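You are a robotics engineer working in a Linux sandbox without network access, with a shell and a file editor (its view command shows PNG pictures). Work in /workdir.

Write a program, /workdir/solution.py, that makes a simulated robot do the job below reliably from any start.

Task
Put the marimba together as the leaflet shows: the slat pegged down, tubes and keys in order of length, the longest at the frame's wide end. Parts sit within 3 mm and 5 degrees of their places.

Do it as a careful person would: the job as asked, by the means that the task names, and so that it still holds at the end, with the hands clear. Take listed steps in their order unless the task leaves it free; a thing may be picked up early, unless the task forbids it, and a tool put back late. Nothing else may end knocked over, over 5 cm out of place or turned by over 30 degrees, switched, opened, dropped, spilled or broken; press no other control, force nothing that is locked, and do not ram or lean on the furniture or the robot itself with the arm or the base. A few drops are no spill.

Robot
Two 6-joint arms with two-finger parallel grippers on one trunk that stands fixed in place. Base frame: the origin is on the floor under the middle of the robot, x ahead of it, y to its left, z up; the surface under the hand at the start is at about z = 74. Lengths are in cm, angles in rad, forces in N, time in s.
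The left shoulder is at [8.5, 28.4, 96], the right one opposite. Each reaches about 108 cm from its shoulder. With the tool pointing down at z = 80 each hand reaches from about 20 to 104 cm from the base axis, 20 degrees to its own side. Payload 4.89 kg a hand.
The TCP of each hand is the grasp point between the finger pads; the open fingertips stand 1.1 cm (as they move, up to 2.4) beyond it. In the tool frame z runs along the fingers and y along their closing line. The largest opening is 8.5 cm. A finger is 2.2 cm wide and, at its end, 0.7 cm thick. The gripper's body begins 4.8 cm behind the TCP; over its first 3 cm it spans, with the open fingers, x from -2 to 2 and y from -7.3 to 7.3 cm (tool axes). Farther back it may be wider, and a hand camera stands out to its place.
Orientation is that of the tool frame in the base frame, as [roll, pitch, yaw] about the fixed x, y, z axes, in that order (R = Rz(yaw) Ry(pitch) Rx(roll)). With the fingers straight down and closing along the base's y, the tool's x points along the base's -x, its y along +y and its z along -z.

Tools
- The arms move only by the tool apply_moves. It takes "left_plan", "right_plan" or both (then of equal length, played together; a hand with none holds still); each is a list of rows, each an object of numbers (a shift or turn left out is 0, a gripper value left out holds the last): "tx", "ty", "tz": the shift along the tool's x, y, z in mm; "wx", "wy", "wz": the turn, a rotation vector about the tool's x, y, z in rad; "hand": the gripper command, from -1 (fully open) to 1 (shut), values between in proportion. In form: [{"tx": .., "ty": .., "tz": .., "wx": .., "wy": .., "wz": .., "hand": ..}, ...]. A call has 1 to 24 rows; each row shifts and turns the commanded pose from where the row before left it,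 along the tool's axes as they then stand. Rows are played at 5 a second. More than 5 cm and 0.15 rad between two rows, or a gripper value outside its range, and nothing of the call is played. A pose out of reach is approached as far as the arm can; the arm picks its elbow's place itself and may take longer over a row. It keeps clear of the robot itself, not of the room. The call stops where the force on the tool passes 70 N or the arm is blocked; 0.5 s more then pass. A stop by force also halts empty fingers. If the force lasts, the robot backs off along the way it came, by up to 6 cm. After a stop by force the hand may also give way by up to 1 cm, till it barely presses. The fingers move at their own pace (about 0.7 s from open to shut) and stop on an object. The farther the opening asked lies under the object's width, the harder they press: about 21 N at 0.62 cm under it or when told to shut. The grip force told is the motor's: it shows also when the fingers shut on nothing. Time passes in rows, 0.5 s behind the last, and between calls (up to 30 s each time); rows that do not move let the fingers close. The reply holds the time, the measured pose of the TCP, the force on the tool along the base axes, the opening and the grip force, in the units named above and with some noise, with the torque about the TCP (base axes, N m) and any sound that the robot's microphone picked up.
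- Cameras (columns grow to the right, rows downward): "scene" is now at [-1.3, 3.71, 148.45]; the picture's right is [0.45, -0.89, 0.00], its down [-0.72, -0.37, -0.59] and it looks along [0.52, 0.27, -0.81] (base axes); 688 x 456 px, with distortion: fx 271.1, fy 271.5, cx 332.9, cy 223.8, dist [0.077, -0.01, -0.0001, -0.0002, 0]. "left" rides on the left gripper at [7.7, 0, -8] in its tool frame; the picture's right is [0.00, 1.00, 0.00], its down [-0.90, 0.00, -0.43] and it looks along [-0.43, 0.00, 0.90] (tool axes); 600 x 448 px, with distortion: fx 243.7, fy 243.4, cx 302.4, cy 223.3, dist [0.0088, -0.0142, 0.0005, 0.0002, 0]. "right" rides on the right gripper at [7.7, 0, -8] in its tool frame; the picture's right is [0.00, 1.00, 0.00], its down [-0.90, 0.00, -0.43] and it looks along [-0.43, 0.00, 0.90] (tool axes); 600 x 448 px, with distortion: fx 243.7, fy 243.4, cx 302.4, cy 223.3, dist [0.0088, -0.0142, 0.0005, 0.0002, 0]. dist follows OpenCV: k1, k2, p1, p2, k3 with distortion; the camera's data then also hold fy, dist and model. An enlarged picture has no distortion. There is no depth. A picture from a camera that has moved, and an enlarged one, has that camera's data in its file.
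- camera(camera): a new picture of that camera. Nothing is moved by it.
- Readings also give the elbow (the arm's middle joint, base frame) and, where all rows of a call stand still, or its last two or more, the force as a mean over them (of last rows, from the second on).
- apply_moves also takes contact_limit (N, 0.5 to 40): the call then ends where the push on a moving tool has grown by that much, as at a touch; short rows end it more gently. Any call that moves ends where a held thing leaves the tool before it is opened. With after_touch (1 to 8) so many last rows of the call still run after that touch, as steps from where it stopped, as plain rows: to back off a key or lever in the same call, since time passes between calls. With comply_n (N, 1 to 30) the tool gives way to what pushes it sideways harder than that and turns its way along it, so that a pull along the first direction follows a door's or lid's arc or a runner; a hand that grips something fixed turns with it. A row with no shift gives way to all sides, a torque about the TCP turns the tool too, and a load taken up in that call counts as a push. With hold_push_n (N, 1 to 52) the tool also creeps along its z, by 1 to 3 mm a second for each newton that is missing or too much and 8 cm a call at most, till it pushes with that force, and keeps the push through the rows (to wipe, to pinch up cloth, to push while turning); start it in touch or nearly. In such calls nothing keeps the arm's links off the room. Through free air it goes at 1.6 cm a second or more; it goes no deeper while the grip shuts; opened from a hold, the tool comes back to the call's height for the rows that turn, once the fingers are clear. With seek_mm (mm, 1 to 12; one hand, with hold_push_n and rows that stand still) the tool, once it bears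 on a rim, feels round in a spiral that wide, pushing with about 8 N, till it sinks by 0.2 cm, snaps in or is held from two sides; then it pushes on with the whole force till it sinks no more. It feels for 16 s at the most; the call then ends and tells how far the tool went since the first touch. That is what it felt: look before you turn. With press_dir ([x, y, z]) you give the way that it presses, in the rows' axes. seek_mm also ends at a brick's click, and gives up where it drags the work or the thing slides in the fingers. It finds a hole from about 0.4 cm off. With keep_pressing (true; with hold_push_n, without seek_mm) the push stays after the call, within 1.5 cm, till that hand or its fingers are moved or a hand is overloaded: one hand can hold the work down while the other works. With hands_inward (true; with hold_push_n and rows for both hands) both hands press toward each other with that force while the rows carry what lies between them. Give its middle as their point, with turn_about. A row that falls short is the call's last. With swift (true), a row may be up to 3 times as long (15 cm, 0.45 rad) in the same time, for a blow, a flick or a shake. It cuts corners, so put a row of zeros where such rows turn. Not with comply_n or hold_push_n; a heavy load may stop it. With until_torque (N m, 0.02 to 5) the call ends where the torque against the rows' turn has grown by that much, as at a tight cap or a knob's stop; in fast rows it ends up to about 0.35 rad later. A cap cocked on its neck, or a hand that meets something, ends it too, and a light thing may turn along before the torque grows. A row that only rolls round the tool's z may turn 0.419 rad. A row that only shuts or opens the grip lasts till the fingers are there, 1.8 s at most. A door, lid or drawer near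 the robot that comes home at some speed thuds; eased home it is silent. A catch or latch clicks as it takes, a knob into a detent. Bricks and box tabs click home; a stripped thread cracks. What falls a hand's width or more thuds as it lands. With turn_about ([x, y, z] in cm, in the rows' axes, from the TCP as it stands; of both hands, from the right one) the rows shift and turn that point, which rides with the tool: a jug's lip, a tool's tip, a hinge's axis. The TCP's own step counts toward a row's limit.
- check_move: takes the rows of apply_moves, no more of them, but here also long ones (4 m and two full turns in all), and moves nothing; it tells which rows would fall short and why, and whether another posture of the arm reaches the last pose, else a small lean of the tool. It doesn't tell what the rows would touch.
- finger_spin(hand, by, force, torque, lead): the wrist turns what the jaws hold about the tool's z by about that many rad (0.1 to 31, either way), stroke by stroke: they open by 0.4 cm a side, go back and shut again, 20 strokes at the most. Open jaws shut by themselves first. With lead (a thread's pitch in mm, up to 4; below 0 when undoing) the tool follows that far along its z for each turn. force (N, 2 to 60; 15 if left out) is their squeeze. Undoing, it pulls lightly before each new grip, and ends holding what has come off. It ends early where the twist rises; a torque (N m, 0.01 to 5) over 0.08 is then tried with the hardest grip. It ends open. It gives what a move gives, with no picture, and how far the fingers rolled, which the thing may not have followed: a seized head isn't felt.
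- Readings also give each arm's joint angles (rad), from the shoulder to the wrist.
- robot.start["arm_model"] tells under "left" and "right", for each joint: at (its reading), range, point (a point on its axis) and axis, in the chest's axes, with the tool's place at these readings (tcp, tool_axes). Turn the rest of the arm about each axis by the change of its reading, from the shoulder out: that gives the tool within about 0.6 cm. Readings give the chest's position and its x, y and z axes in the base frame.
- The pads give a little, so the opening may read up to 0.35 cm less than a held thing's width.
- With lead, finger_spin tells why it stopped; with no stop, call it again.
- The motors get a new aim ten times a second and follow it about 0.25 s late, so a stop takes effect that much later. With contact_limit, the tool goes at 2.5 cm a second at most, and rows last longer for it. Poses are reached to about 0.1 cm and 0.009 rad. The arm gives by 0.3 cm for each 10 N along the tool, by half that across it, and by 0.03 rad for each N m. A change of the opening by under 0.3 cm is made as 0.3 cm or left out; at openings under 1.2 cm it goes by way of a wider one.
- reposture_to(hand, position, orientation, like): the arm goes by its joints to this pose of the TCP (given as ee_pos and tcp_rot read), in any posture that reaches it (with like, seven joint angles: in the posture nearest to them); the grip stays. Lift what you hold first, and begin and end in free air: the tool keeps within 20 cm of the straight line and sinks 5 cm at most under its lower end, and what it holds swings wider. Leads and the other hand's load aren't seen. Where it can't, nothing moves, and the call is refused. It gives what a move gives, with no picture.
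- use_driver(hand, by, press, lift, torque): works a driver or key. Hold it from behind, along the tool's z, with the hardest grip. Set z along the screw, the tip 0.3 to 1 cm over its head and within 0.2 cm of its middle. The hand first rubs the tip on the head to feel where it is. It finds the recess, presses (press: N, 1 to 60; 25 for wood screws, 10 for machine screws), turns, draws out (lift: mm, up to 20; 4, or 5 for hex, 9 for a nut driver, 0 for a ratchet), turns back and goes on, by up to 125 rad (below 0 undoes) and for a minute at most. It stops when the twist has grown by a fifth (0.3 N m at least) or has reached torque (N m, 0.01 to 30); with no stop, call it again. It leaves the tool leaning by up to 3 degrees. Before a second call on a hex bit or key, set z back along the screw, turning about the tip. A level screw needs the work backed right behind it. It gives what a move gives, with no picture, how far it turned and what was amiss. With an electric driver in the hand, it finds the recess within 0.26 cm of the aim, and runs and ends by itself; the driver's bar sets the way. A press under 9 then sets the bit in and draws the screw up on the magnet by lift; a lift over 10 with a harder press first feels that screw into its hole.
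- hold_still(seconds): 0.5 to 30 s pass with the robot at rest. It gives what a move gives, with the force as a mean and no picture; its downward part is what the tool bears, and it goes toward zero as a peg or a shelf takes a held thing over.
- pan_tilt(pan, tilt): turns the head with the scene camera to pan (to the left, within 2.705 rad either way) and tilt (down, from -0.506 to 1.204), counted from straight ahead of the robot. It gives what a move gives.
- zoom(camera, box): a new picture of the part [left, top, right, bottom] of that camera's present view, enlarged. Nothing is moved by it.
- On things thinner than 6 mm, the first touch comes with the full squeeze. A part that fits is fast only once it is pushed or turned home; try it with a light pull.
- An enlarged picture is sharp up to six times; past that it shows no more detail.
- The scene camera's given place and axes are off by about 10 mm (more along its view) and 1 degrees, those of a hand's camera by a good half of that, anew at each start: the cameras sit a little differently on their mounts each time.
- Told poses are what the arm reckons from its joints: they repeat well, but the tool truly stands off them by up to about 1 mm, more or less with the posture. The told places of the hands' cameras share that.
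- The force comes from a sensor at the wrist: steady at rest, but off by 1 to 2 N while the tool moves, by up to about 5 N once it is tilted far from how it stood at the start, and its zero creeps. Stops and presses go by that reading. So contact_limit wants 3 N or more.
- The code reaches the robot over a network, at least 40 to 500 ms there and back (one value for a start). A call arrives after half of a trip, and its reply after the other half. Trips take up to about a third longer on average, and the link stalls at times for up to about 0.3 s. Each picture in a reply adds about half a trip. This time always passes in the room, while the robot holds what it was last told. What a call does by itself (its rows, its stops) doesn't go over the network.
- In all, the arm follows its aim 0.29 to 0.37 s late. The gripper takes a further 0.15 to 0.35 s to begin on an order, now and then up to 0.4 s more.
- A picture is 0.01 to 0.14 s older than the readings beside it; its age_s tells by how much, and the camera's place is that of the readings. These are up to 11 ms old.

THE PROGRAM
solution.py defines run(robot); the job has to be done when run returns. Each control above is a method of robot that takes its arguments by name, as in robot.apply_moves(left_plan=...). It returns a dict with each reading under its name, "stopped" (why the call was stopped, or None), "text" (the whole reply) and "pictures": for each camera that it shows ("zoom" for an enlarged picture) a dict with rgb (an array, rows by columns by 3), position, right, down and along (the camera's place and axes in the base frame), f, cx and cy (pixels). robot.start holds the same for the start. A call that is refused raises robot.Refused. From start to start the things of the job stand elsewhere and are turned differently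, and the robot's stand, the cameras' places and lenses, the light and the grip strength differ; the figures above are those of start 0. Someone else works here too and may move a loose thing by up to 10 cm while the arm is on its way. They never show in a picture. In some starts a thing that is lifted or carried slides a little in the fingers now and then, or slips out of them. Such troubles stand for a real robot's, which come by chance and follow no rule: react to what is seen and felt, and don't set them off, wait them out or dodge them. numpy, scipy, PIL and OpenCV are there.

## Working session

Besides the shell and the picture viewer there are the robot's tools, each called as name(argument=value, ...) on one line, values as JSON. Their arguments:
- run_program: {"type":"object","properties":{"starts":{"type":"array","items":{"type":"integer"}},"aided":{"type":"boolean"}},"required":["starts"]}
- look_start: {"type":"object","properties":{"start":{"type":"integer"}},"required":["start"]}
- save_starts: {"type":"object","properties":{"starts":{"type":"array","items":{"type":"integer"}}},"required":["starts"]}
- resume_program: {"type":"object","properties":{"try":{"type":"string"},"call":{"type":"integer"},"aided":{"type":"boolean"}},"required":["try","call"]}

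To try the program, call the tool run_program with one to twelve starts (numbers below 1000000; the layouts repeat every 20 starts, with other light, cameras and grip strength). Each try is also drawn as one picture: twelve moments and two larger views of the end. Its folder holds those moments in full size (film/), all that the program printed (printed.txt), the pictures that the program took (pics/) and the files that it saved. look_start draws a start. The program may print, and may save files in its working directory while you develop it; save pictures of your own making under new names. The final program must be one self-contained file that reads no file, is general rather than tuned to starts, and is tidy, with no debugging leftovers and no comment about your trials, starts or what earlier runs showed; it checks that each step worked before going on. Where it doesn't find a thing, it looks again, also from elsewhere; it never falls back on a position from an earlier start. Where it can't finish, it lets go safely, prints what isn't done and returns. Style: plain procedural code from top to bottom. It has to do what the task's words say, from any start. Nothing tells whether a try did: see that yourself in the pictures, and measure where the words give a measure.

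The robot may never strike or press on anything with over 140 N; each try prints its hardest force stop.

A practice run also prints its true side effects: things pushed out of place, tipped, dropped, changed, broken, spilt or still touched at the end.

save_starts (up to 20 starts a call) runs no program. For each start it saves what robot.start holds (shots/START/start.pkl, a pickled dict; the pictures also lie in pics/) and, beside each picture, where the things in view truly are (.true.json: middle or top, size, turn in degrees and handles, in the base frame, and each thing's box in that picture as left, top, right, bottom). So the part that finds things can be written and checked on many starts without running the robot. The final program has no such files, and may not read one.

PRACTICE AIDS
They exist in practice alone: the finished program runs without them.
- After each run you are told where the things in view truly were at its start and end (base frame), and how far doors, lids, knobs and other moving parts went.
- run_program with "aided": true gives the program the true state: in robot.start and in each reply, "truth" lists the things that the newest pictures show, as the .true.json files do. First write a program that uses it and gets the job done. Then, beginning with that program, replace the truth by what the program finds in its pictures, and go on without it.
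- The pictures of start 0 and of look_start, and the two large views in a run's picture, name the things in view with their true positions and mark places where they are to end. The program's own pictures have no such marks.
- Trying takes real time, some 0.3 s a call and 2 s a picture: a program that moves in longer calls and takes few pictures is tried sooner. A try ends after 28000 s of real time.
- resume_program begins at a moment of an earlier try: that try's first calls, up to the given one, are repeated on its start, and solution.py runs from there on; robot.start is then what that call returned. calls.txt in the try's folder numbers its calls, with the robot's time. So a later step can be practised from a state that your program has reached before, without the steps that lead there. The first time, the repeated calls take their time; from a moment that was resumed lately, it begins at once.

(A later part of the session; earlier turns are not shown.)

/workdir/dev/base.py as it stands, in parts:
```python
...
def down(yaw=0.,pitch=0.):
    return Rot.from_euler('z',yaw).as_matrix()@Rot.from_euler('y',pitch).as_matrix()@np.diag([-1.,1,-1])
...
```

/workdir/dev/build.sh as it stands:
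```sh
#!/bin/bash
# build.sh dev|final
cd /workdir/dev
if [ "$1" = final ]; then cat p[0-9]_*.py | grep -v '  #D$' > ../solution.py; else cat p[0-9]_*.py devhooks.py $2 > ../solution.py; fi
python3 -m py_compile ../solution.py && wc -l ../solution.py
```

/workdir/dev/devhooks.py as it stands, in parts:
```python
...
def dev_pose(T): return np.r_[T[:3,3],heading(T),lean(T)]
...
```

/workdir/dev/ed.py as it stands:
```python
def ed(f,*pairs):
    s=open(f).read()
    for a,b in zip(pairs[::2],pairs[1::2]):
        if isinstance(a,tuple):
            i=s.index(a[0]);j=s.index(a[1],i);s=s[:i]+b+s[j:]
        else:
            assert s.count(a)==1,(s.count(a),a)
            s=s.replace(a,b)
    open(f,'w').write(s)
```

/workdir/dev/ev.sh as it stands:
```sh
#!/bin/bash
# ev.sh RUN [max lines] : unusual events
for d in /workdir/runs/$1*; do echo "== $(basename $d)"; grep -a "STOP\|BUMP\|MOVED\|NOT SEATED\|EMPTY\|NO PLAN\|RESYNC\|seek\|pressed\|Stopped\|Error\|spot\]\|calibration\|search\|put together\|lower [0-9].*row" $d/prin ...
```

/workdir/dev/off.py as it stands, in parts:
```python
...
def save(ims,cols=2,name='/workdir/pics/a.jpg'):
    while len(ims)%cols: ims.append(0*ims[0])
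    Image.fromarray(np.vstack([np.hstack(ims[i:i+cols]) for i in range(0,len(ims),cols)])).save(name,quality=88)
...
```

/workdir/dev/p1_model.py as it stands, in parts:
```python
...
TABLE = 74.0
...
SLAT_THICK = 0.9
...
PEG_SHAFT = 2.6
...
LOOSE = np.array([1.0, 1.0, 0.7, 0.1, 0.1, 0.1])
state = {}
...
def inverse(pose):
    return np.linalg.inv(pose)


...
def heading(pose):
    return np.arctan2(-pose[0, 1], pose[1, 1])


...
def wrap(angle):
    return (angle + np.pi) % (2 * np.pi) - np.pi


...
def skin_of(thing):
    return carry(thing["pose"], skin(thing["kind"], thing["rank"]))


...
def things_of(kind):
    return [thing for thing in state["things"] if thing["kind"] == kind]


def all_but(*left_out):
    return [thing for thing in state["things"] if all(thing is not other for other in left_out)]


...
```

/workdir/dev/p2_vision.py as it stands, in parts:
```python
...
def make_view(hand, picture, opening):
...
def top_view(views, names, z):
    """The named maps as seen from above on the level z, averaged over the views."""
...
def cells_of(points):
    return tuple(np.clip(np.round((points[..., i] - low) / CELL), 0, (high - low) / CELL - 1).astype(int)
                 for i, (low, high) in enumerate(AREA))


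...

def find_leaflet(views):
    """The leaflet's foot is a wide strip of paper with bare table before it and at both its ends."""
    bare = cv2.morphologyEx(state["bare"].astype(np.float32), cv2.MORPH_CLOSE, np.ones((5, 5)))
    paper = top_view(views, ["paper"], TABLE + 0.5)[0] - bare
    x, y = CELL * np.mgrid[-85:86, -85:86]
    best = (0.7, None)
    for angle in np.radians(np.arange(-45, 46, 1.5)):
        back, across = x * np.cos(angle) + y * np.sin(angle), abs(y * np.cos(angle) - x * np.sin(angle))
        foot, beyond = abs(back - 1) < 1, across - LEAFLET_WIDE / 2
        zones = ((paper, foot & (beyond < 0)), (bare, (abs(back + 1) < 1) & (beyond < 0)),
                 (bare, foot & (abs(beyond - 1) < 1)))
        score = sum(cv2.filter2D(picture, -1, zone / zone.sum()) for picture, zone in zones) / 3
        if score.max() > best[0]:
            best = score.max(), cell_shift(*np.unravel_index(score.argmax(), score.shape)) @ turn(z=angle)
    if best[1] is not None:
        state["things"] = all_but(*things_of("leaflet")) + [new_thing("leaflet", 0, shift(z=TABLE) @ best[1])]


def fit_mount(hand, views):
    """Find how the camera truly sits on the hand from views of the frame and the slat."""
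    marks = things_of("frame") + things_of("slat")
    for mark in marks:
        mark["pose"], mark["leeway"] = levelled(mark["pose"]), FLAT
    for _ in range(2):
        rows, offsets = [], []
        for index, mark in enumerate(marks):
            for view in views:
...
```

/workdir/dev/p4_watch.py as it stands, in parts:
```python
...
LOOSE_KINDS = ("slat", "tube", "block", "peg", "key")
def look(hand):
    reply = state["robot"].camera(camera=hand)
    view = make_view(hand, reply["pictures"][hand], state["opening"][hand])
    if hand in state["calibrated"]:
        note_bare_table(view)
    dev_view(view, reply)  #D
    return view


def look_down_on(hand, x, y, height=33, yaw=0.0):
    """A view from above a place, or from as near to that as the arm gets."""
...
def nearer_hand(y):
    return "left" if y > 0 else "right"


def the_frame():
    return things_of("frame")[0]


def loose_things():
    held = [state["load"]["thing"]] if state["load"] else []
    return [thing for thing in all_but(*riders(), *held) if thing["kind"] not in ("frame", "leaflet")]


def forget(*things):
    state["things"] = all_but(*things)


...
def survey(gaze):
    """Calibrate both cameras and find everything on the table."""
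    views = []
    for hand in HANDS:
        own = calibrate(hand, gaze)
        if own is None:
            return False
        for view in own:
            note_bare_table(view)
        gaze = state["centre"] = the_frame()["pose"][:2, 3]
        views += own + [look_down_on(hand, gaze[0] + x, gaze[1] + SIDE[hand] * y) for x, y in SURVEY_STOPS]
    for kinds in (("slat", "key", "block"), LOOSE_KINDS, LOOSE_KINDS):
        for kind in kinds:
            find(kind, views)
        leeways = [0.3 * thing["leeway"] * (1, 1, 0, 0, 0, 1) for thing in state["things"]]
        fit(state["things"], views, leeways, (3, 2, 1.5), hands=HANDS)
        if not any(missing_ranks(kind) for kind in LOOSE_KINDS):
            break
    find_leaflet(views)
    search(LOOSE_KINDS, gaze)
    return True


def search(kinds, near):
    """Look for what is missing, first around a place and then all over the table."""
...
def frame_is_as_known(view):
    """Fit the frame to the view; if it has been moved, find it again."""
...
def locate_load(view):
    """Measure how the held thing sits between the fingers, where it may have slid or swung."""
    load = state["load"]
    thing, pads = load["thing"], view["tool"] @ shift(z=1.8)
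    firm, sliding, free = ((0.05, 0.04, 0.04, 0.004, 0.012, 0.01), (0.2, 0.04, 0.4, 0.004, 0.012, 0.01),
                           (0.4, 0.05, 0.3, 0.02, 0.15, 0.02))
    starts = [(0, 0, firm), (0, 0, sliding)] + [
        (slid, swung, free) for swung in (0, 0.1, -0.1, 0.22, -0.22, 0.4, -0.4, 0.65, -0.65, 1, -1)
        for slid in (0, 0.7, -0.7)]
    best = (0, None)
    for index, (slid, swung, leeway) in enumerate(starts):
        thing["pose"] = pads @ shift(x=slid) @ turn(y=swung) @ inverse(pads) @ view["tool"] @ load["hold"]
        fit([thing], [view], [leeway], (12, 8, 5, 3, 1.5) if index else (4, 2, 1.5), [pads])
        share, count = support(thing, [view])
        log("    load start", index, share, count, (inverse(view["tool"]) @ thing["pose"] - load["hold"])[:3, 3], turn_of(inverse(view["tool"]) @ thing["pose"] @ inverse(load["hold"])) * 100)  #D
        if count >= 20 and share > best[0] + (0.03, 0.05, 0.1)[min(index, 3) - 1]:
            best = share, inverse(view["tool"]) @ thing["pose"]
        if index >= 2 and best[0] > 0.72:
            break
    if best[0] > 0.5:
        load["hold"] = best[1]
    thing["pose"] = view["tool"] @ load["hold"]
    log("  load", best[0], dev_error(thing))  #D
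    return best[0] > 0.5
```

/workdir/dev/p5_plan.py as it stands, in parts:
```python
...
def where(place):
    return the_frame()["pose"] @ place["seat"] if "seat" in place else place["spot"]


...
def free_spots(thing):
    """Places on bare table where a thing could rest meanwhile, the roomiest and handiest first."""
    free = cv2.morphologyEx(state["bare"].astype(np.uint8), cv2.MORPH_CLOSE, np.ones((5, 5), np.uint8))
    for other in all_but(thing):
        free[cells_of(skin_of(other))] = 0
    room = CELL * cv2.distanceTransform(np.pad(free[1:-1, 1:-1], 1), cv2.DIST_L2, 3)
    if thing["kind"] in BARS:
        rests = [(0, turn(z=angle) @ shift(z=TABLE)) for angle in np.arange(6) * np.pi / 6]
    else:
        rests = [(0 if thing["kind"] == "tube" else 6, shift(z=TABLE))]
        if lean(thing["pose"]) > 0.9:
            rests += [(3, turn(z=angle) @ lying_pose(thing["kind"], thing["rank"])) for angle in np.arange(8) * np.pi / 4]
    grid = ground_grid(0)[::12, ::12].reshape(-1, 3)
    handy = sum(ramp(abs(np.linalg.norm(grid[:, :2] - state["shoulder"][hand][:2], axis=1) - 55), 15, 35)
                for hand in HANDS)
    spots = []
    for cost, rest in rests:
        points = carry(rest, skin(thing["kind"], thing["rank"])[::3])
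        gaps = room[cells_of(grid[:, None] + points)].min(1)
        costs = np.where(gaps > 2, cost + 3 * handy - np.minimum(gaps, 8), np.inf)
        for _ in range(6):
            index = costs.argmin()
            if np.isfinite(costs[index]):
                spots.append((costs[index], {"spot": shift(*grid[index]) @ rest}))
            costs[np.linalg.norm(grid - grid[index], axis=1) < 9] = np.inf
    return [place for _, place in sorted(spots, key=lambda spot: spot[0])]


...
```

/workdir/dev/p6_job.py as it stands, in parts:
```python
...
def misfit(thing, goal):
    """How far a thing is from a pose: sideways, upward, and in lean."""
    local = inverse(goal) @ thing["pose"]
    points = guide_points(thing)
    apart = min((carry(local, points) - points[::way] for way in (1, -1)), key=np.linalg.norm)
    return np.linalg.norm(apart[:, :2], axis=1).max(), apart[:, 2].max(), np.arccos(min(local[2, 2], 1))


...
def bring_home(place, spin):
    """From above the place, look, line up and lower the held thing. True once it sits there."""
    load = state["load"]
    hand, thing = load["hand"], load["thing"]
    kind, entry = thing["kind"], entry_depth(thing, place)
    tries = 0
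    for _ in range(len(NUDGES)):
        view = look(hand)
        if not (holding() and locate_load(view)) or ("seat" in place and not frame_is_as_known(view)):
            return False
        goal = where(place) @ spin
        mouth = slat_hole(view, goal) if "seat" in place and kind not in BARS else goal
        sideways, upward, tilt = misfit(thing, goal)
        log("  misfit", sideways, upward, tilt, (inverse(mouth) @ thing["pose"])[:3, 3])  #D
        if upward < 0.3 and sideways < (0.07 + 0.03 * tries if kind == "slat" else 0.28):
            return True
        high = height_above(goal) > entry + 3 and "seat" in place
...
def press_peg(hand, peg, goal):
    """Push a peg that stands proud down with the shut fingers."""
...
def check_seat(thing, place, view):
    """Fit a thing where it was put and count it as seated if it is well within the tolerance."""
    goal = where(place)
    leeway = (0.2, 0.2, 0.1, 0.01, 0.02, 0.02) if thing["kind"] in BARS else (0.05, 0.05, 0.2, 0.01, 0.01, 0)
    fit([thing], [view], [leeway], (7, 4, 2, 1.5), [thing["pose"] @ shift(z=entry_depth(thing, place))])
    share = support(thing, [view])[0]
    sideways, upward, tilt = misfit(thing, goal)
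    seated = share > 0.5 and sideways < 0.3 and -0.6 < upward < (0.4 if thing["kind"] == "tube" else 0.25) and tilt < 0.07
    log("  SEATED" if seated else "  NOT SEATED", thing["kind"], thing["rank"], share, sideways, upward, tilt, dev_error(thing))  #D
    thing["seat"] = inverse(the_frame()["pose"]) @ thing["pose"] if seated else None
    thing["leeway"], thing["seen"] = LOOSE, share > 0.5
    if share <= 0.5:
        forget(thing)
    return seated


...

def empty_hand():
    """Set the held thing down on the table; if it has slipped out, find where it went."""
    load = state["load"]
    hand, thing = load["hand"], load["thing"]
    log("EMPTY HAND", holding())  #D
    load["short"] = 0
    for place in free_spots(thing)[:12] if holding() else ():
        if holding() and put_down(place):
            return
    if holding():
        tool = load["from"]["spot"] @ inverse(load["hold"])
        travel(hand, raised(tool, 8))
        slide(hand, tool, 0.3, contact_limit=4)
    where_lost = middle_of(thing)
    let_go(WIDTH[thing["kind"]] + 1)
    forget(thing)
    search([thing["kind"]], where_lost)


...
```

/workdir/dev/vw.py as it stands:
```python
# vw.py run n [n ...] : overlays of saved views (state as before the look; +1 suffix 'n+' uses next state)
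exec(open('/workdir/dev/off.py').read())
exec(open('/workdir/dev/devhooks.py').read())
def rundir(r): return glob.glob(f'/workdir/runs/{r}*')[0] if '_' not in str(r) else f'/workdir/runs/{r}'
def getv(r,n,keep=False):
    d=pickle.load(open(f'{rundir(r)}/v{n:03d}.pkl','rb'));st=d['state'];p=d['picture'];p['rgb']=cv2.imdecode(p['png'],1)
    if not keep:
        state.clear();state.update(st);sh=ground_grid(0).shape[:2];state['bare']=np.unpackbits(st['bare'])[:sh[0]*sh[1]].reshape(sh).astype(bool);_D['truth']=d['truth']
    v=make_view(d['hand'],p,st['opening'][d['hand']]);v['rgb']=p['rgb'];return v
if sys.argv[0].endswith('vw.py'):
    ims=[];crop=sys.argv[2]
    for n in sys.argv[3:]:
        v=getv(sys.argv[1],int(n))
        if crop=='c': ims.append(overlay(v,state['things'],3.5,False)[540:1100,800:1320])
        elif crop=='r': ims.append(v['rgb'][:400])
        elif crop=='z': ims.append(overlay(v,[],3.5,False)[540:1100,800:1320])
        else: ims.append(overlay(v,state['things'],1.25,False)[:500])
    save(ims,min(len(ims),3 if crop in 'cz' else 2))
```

```bash
cd /workdir/dev; ./ev.sh 016 40 | grep -v RESYNC | head -120
```

```text
== 016_start10
160/38 lower 8.60 9.20 [.10 .30 .80] row 15:
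161/38 lower 8.60 9.20 [.40 .20 .60] row 4: 
351/66 MOVED [[tube 6]]
354/67 search {'tube'} [37.01 -21.67 33 0] [[6]]
356/68 search {'tube'} [42.01 -30.67 33 .80] [[]]
The marimba is put together.
== 016_start11
124/31 lower 2.00 2.45 [-.30 -1.00 -.80] row 12
130/32 NOT SEATED peg 0 .43 .03 .61 .00 err[.08 -.07 .68]
135/33 search {'peg'} [56.44 13.95 33 0] [[0]]
137/34 search {'peg'} [61.44 4.95 33 .80] [[]]
The marimba is put together.
== 016_start12
177/38 lower 8.60 9.24 [.00 .40 1.30] row 15:
178/38 lower 8.60 9.24 [.10 .10 1.20] row 4: 
184/39 lower 8.60 9.23 [-.20 .00 1.20] row 15:
185/39 lower 8.60 9.23 [.40 .20 .50] row 4: 
221/45 lower 7.70 8.37 [-.10 .00 .70] row 15:
222/45 lower 7.70 8.37 [.10 .10 .90] row 4: 
405/79 STOP left row 4: the held thing left the tool [46.80 61.30 86.90 1.48 .01] [60.86 39.80 94.17 .02 .00] .00 [-.30 .60 .50]
405/79 EMPTY HAND False
409/80 search {'key'} [46.81 61.28 33 0] [[1]]
411/81 search {'key'} [51.81 52.28 33 .80] [[]]
The marimba is put together.
== 016_start3
396/75 MOVED [[key 1]]
399/76 search {'key'} [43.61 44.08 33 0] [[1]]
401/77 search {'key'} [48.61 35.08 33 .80] [[]]
469/89 STOP left row 6: the held thing left the tool [56.08 -20.33 79.54 -1.43 .00] [56.32 -20.11 79.58 -1.43 .00] .00 [-1.37 -.82
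469/89 EMPTY HAND False
476/90 search {'key'} [56.07 -20.27 33 0] [[3]]
478/91 search {'key'} [61.07 -29.27 33 .80] [[]]
The marimba is put together.
== 016_start37
122/30 lower 2.00 2.71 [-.80 .00 1.00] row 12
123/30 lower 2.00 2.62 [-1.00 -.60 .70] row 6:
126/30 lower 2.00 2.61 [-1.10 -.90 .70] row 5:
129/30 lower 2.00 2.63 [-1.30 -1.20 1.10] row 5:
231/52 lower 5.90 6.44 [.50 -.90 1.30] row 15:
232/52 lower 5.90 6.43 [.30 -.50 1.70] row 4: 
235/52 lower 5.90 6.42 [.40 -.60 1.50] row 5: 
The marimba is put together.
== 016_start7
362/69 lower 3.20 4.07 [.20 .50 -.70] row 12
The marimba is put together.
== 016_start8
96/26 lower 2.00 2.50 [-.10 -1.30 -.40] row 13:
501/101 STOP left row 8: the held thing left the tool [55.60 -15.78 94.20 -1.44 .01] [57.97 11.27 94.20 -.11 .00] .00 [.70 -.90 .0
501/101 EMPTY HAND False
507/102 search {'key'} [55.16 -12.24 33 0] [[6]]
509/103 search {'key'} [60.16 -21.24 33 .80] [[]]
The marimba is put together.
== 016_start9
242/51 lower 5.90 6.49 [.80 -.10 1.10] row 16:
243/51 lower 5.90 6.49 [.70 .40 1.30] row 4: 
349/70 STOP left row 4: the held thing left the tool [50.10 59.17 88.64 1.60 .00] [51.93 37.98 94.16 -.15 .00] .00 [.70 -.10 -.60]
349/70 EMPTY HAND False
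353/71 search {'key'} [50.10 59.20 33 0] [[0]]
355/72 search {'key'} [55.10 50.20 33 .80] [[]]
388/79 STOP left row 6: the held thing left the tool [34.45 64.83 79.54 1.73 .00] [34.52 64.99 79.46 1.73 .01] .00 [.66 -.98 -.17]
388/79 EMPTY HAND False
393/80 search {'key'} [34.46 64.84 33 0] [[1]]
395/81 search {'key'} [39.46 55.84 33 .80] [[]]
The marimba is put together.
```

```bash
cd /workdir/dev
python3 - <<'E'
from ed import ed
ed('p6_job.py',
'''    thing["leeway"], thing["seen"] = LOOSE, share > 0.5
    if share <= 0.5:
        forget(thing)
    return seated
''','''    thing["leeway"] = LOOSE
    if share <= 0.5:
        forget(thing)


def stands_proud(thing, goal):
    """Whether a thing is a peg that is in its hole but not fully down."""
    sideways, upward, tilt = misfit(thing, goal)
    return (thing["kind"] == "peg" and any(thing is other for other in loose_things())
            and sideways < 0.3 and 0.2 < upward < PEG_SHAFT - SLAT_THICK and tilt < 0.15)


def finish_step(hand, thing, step):
    """Look whether a thing that has been let go sits in its place; a peg is pressed down if need be."""
    for _ in range(2):
        if stands_proud(thing, where(step)):
            hand = press_peg(hand, thing, where(step))
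        view = look(hand)
        if frame_is_as_known(view):
            check_seat(thing, step, view)
        if not stands_proud(thing, where(step)):
            return
''',
('''        view = look(hand)
        if frame_is_as_known(view) and not check_seat''','''

def empty_hand'''),'''        finish_step(hand, thing, place)
''')
ed('p4_watch.py',
'''    reply = state["robot"].camera(camera=hand)
    view = make_view(hand, reply["pictures"][hand], state["opening"][hand])
''','''    reply = state["robot"].camera(camera=hand)
    view = make_view(hand, reply["pictures"][hand], state["opening"][hand])
''',
'''    find_leaflet(views)
    search(''','''    find_leaflet(views)
    for y in gaze[1] + np.array([0, 22, -22]):
        if not things_of("leaflet"):
            views.append(look_down_on(nearer_hand(y), gaze[0] + 14, y, 38))
            find_leaflet(views)
    search(''')
E
grep -n "check_seat" p*.py; grep -a "WORLD" ../runs/016_*/printed.txt | grep -vc " l0("; grep -a "WORLD" ../runs/016_*/printed.txt | wc -l; grep -ah "END sim" ../runs/016_*/printed.txt
```

```text
p6_job.py:265:def check_seat(thing, place, view):
p6_job.py:294:            check_seat(thing, step, view)
p6_job.py:384:                    check_seat(rider_at(step), step, view)
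2
16
581/110 END sim 1310.30 cpu 68.81
576/112 END sim 1189.80 cpu 72.19
561/112 END sim 1432.30 cpu 71.11
588/112 END sim 1370.70 cpu 85.45
546/105 END sim 1333.50 cpu 75.65
559/107 END sim 1167.20 cpu 67.35
538/109 END sim 1262.70 cpu 68.97
544/112 END sim 1229.50 cpu 80.68
```

```bash
cd /workdir/dev; grep -a "WORLD" ../runs/016_*/printed.txt | grep -v " l0(" | cut -c1-400; grep -a "WORLD" ../runs/015_*/printed.txt | grep -v " l0(" | cut -c1-100; sed -n 262,312p p6_job.py
```

```text
../runs/016_start12/printed.txt:31/14 WORLD f0(61.0,30.2) s0(39.0,30.7) k3(65.7,-9.9) k5(73.7,2.9) k4(53.6,66.9) k1(47.0,61.3) k0(60.3,71.7) k6(56.9,0.4) k2(76.4,71.4) b0(49.1,-8.5) t5(38.5,67.7) t3(37.3,53.8) t1(47.7,81.0) t2(48.5,4.9) t4(40.7,-18.4) t6(36.9,-5.7) t0(41.1,2.5) p0(45.1,-12.2) p0(51.9,-22.0) 19
../runs/016_start12/printed.txt:411/81 WORLD f0(61.0,30.2) k3(65.7,-9.9) k5(73.7,2.9) k4(53.5,67.0) k6(56.9,0.5) k2(76.4,71.5) b0(49.1,-8.5) k1(46.8,61.4) 19
    return hand


def check_seat(thing, place, view):
    """Fit a thing where it was put and count it as seated if it is well within the tolerance."""
    goal = where(place)
    leeway = (0.2, 0.2, 0.1, 0.01, 0.02, 0.02) if thing["kind"] in BARS else (0.05, 0.05, 0.2, 0.01, 0.01, 0)
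    fit([thing], [view], [leeway], (7, 4, 2, 1.5), [thing["pose"] @ shift(z=entry_depth(thing, place))])
    share = support(thing, [view])[0]
    sideways, upward, tilt = misfit(thing, goal)
    seated = share > 0.5 and sideways < 0.3 and -0.6 < upward < (0.4 if thing["kind"] == "tube" else 0.25) and tilt < 0.07
    log("  SEATED" if seated else "  NOT SEATED", thing["kind"], thing["rank"], share, sideways, upward, tilt, dev_error(thing))  #D
    thing["seat"] = inverse(the_frame()["pose"]) @ thing["pose"] if seated else None
    thing["leeway"] = LOOSE
    if share <= 0.5:
        forget(thing)


def stands_proud(thing, goal):
    """Whether a thing is a peg that is in its hole but not fully down."""
    sideways, upward, tilt = misfit(thing, goal)
    return (thing["kind"] == "peg" and any(thing is other for other in loose_things())
            and sideways < 0.3 and 0.2 < upward < PEG_SHAFT - SLAT_THICK and tilt < 0.15)


def finish_step(hand, thing, step):
    """Look whether a thing that has been let go sits in its place; a peg is pressed down if need be."""
    for _ in range(2):
        if stands_proud(thing, where(step)):
            hand = press_peg(hand, thing, where(step))
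        view = look(hand)
        if frame_is_as_known(view):
            check_seat(thing, step, view)
        if not stands_proud(thing, where(step)):
            return


def carry_out(plan):
    """Make the planned move and see what came of it."""
    hand, thing, place = plan["hand"], plan["thing"], plan["place"]
    log("PLAN", thing["kind"], thing["rank"], hand, plan["cost"], plan["opening"], list(place), dev_pose(thing["pose"] @ plan["grip"]), plan["hold"][:3, 3])  #D
    if not pick_up(plan):
        return
    if not put_down(place):
        empty_hand()
    elif "seat" in place:
        finish_step(hand, thing, place)


def empty_hand():
    """Set the held thing down on the table; if it has slipped out, find where it went."""
```

```bash
cd /workdir; ls shots/12 shots/12/pics; cd dev; ./build.sh dev
```

```text
shots/12:
pics
start.pkl

shots/12/pics:
000_left.json
000_left.png
000_left.true.json
000_right.json
000_right.png
000_right.true.json
000_scene.json
000_scene.png
000_scene.true.json
1806 ../solution.py
```

View /workdir/shots/12/pics/000_scene.png

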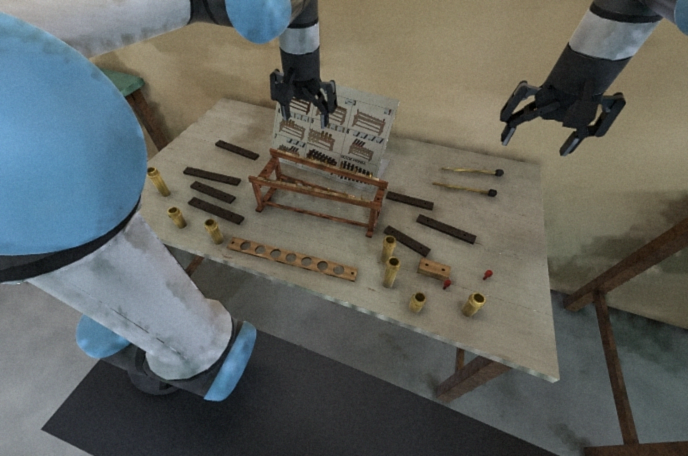

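```bash
cd /workdir/dev; cat t7.py; cat off.py
```

```text
# offline survey on saved runs
exec(open('/workdir/dev/vw.py').read())
for r in sys.argv[1:]:
    getv(r,14); vs=[getv(r,n,True) for n in range(1,15)]
    tr={}
    for n in range(1,15):
        for q in pickle.load(open(rundir(r)+f'/v{n:03d}.pkl','rb'))['truth']: tr[q['name'],tuple(q['centre'])]=q
    _D['truth']=list(tr.values()); L=[]
    log=lambda *a: L.append(a)
    it=iter(vs); calibrate=lambda h,g:[next(it) for _ in range(4)]; look_down_on=lambda *a:next(it); search=lambda *a:None
    m0={h:state['mount'][h].copy() for h in HANDS}; t=time.time()
    survey(None)
    E=[(t_['kind'][0]+str(t_['rank']),terr(t_,_D['truth'])) for t_ in state['things'] if t_['kind']!='leaflet']; E=[(np.hypot(*e[:2]).round(2),n) for n,e in E if e is not None]
    print(r,len(state['things']),'worst',max(E),f'{time.time()-t:.0f}s',*[(k,_f(min([a[3] for a in L if a[1]==k],default=0.)),_f(min(colour_share(x,best_views(x,vs),STUFF[k]) for x in things_of(k)))) for k in ('tube','peg','key','block')],*[np.r_[(inverse(m0[h])@state['mount'][h])[:3,3],100*turn_of(inverse(m0[h])@state['mount'][h])] for h in HANDS[:1]],flush=True)
import pickle,glob,sys,time
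from PIL import Image
for f in sorted(glob.glob('/workdir/dev/p[0-9]_*.py')): exec(compile(open(f).read(),f,'exec'))
np.set_printoptions(precision=2,suppress=True,linewidth=200)
def reset():
    state.clear()
    state.update(things=[],white={},calibrated=set(),mount={h:np.eye(4) for h in HANDS},camera={},bare=np.zeros(ground_grid(0).shape[:2],bool))
def loadv(f,h):
    p=pickle.load(open(f,'rb'))
    if h not in state['camera']:
        C=shift(*CAMERA_IN_TOOL);C[:3,:3]=p['tool'][1].T@told_camera(p)[:3,:3];state['camera'][h]=C
    v=make_view(h,p,p.get('opening',8.5));v['rgb']=p['rgb'];return v
def overlay(v,things,sc=2,mask=True):
    im=cv2.resize(v['rgb'],None,fx=sc,fy=sc,interpolation=cv2.INTER_CUBIC)
    if mask:
        cs,_=cv2.findContours(cv2.resize(free_pixels(v),None,fx=sc,fy=sc).round().astype(np.uint8),cv2.RETR_LIST,cv2.CHAIN_APPROX_SIMPLE);cv2.drawContours(im,cs,-1,(80,120,255))
    for t in things:
        if t['kind']=='leaflet':
            for q in project(v,skin_of(t)[::7]): cv2.circle(im,tuple(int(a) for a in q*sc),1,(255,255,0),-1)
            continue
        e=match_edges(t,v,[o for o in things if o is not t],2.)
        if e is None: continue
        for q,o,tr in zip(e['pixel'],e['offset'],e['trust']):
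            cv2.circle(im,tuple(np.round(((q+.5)*sc-.5)*16).astype(int).tolist()),14,(0,255,255) if abs(o)<1.3 and tr>.5 else (255,0,255),-1,cv2.LINE_AA,4)
    return im
def save(ims,cols=2,name='/workdir/pics/a.jpg'):
    while len(ims)%cols: ims.append(0*ims[0])
    Image.fromarray(np.vstack([np.hstack(ims[i:i+cols]) for i in range(0,len(ims),cols)])).save(name,quality=88)
NAMES=['longest','second longest','third longest','middle','third shortest','second shortest','shortest']
def tname(t): return {'frame':'marimba frame','slat':'tube slat','peg':'slat peg','tube':NAMES[t['rank']]+' bamboo tube','key':NAMES[t['rank']]+' marimba key'}.get(t['kind'])
def terr(t,truth):
    c=[middle_of(t)-q['centre'] for q in truth if q['name']==tname(t)]
    return min(c,key=np.linalg.norm) if c else None
```

```bash
cd /workdir/dev; cat vw.py; cat > t10.py <<'E'
exec(open('/workdir/dev/vw.py').read())
import inspect as I
src=open('/workdir/dev/p2_vision.py').read(); i=src.index('def find_leaflet'); j=src.index('def fit_mount')
exec(src[i:j].replace('best = (0.7, None)','best = (0, None)').rstrip()+"\n    return best,paper,bare\n")
for r in sys.argv[1:]:
    getv(r,14); vs=[getv(r,n,True) for n in range(1,15)]
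    b,paper,bare=find_leaflet(vs)
    print(r,round(b[0],2),dev_pose(b[1]),(inverse(the_frame()['pose'])@b[1])[:2,3], round(wrap(heading(b[1])-heading(the_frame()['pose'])),2))
Image.fromarray(np.uint8(np.hstack([np.clip(paper+bare,0,1),bare])[::-1,::-1]*255)).save('/workdir/pics/a.jpg')
E
python3 t10.py 015_start0 015_start1 015_start13 015_start4 015_start6 016_start3 016_start37 016_start7 016_start8 016_start9 016_start10 016_start11 016_start12
```

```text
# vw.py run n [n ...] : overlays of saved views (state as before the look; +1 suffix 'n+' uses next state)
exec(open('/workdir/dev/off.py').read())
exec(open('/workdir/dev/devhooks.py').read())
def rundir(r): return glob.glob(f'/workdir/runs/{r}*')[0] if '_' not in str(r) else f'/workdir/runs/{r}'
def getv(r,n,keep=False):
    d=pickle.load(open(f'{rundir(r)}/v{n:03d}.pkl','rb'));st=d['state'];p=d['picture'];p['rgb']=cv2.imdecode(p['png'],1)
    if not keep:
        state.clear();state.update(st);sh=ground_grid(0).shape[:2];state['bare']=np.unpackbits(st['bare'])[:sh[0]*sh[1]].reshape(sh).astype(bool);_D['truth']=d['truth']
    v=make_view(d['hand'],p,st['opening'][d['hand']]);v['rgb']=p['rgb'];return v
if sys.argv[0].endswith('vw.py'):
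    ims=[];crop=sys.argv[2]
    for n in sys.argv[3:]:
        v=getv(sys.argv[1],int(n))
        if crop=='c': ims.append(overlay(v,state['things'],3.5,False)[540:1100,800:1320])
        elif crop=='r': ims.append(v['rgb'][:400])
        elif crop=='z': ims.append(overlay(v,[],3.5,False)[540:1100,800:1320])
        else: ims.append(overlay(v,state['things'],1.25,False)[:500])
    save(ims,min(len(ims),3 if crop in 'cz' else 2))
015_start0 0.76 [76.4  20.9   0.   -0.08  0.  ] [ 9.09 24.66] 1.55
015_start1 0.94 [80.6  21.5   0.   -0.05  0.  ] [-0.43 24.53] 1.5
015_start13 0.94 [74.3  36.5   0.    0.13  0.  ] [-2.77 28.7 ] 1.51
015_start4 0.95 [78.8  35.9   0.    0.16  0.  ] [-12.09  24.47] 1.75
015_start6 0.9 [76.7   9.5   0.    0.18  0.  ] [-1.98 24.72] 1.75
016_start3 0.94 [77.3  10.7   0.   -0.13  0.  ] [-0.74 27.06] 1.49
016_start37 0.74 [85.7   5.3   0.    0.05  0.  ] [11.76 24.58] 1.56
016_start7 0.89 [82.4 23.   0.   0.1  0. ] [ 2.76 20.71] 1.4
016_start8 0.88 [73.7  24.8   0.    0.03  0.  ] [-0.76 17.78] 1.7
016_start9 0.9 [73.7  25.7   0.    0.13  0.  ] [-5.43 23.28] 1.85
016_start10 0.9 [80.9 14.9  0.  -0.1  0. ] [ 8.2  22.62] 1.35
016_start11 0.95 [84.2  20.9   0.   -0.08  0.  ] [-4.68 28.23] 1.41
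016_start12 0.67 [103.4   34.1    0.     0.08   0.  ] [-3.74 42.39] 1.64
```

View /workdir/pics/a.jpg

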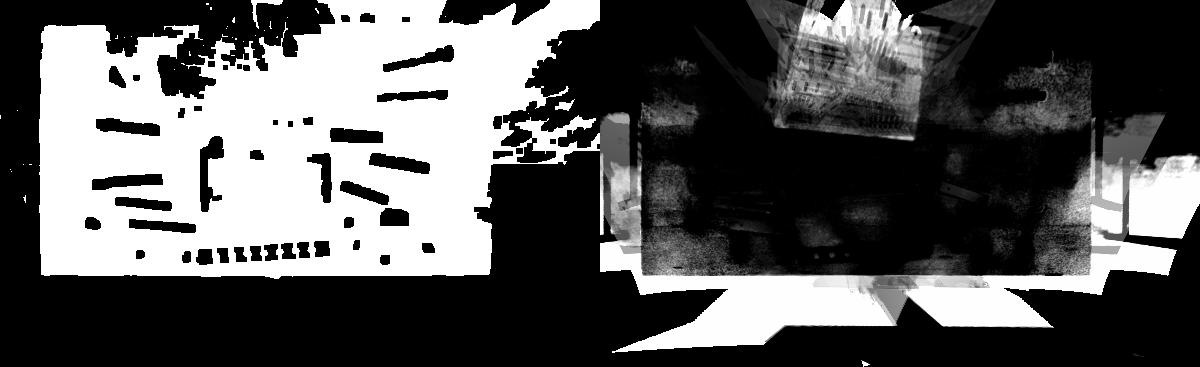

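```bash
cd /workdir/dev; python3 - <<'E'
from ed import ed
ed('p2_vision.py',
'''    bare = cv2.morphologyEx(state["bare"].astype(np.float32), cv2.MORPH_CLOSE, np.ones((5, 5)))
    paper = top_view(views, ["paper"], TABLE + 0.5)[0] - bare
''','''    paper = top_view(views, ["paper"], TABLE + 0.5)[0]
    bare = cv2.morphologyEx(state["bare"].astype(np.float32), cv2.MORPH_CLOSE, np.ones((5, 5))) - paper
''',
'''def find_leaflet(views):''','''def note_work_area():
    """The part of the table that the things are spread over; nothing is ever set down beyond it."""
    rows, columns = cells_of(np.vstack([skin_of(thing) for thing in all_but(*things_of("leaflet"))]))
    area = np.zeros(state["bare"].shape, np.uint8)
    cv2.fillConvexPoly(area, cv2.convexHull(np.c_[columns, rows].astype(np.int32)), 1)
    state["work area"] = cv2.dilate(area, None, iterations=8)


def find_leaflet(views):''')
ed('p4_watch.py','''    search(LOOSE_KINDS, gaze)
''','''    search(LOOSE_KINDS, gaze)
    note_work_area()
''')
ed('p5_plan.py','''state["bare"].astype(np.uint8), cv2''','''state["bare"] * state["work area"], cv2''')
E
python3 t10.py 015_start0 015_start1 015_start13 015_start4 015_start6 015_start17 010_start18 010_start5 016_start3 016_start37 016_start7 016_start8 016_start9 016_start10 016_start11 016_start12
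```

```text
015_start0 0.76 [76.1  21.2   0.   -0.08  0.  ] [ 8.81 24.34] 1.55
015_start1 0.91 [80.   21.8   0.   -0.05  0.  ] [-0.74 23.94] 1.5
015_start13 0.87 [73.7  36.2   0.    0.13  0.  ] [-2.59 28.05] 1.51
015_start4 0.9 [78.5  35.6   0.    0.16  0.  ] [-11.78  24.18] 1.75
015_start6 0.84 [75.5   9.5   0.    0.16  0.  ] [-1.98 23.52] 1.73
015_start17 0.85 [85.1   5.3   0.    0.05  0.  ] [11.56 24.02] 1.56
010_start18 0.9 [81.5 25.1  0.  -0.   0. ] [-6.53 30.54] 1.65
010_start5 0.81 [71.3   7.1   0.    0.03  0.  ] [ 6.6  15.25] 1.55
016_start3 0.89 [76.7 10.7  0.  -0.1  0. ] [-0.71 26.46] 1.52
016_start37 0.75 [84.8  4.1  0.   0.1  0. ] [12.9 23.6] 1.61
016_start7 0.88 [82.1 22.7  0.   0.1  0. ] [ 2.97 20.34] 1.4
016_start8 0.86 [73.1 24.8  0.  -0.   0. ] [-0.7  17.18] 1.68
016_start9 0.86 [73.4  25.7   0.    0.13  0.  ] [-5.38 22.98] 1.85
016_start10 0.86 [80.6 15.2  0.  -0.1  0. ] [ 7.87 22.35] 1.35
016_start11 0.92 [83.6  20.9   0.   -0.08  0.  ] [-4.73 27.63] 1.41
016_start12 0.73 [74.6 36.5  0.  -0.1  0. ] [-6.35 13.61] 1.46
```

```bash
cd /workdir/dev; sed -i 's/best = (0.7, None)/best = (0.69, None)/' p2_vision.py; sed -i 's/best = (0.7, None)/best = (0.69, None)/' t10.py; sed -i 's/\\|RESYNC//' ev.sh; ./build.sh dev
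```

```text
1815 ../solution.py
```

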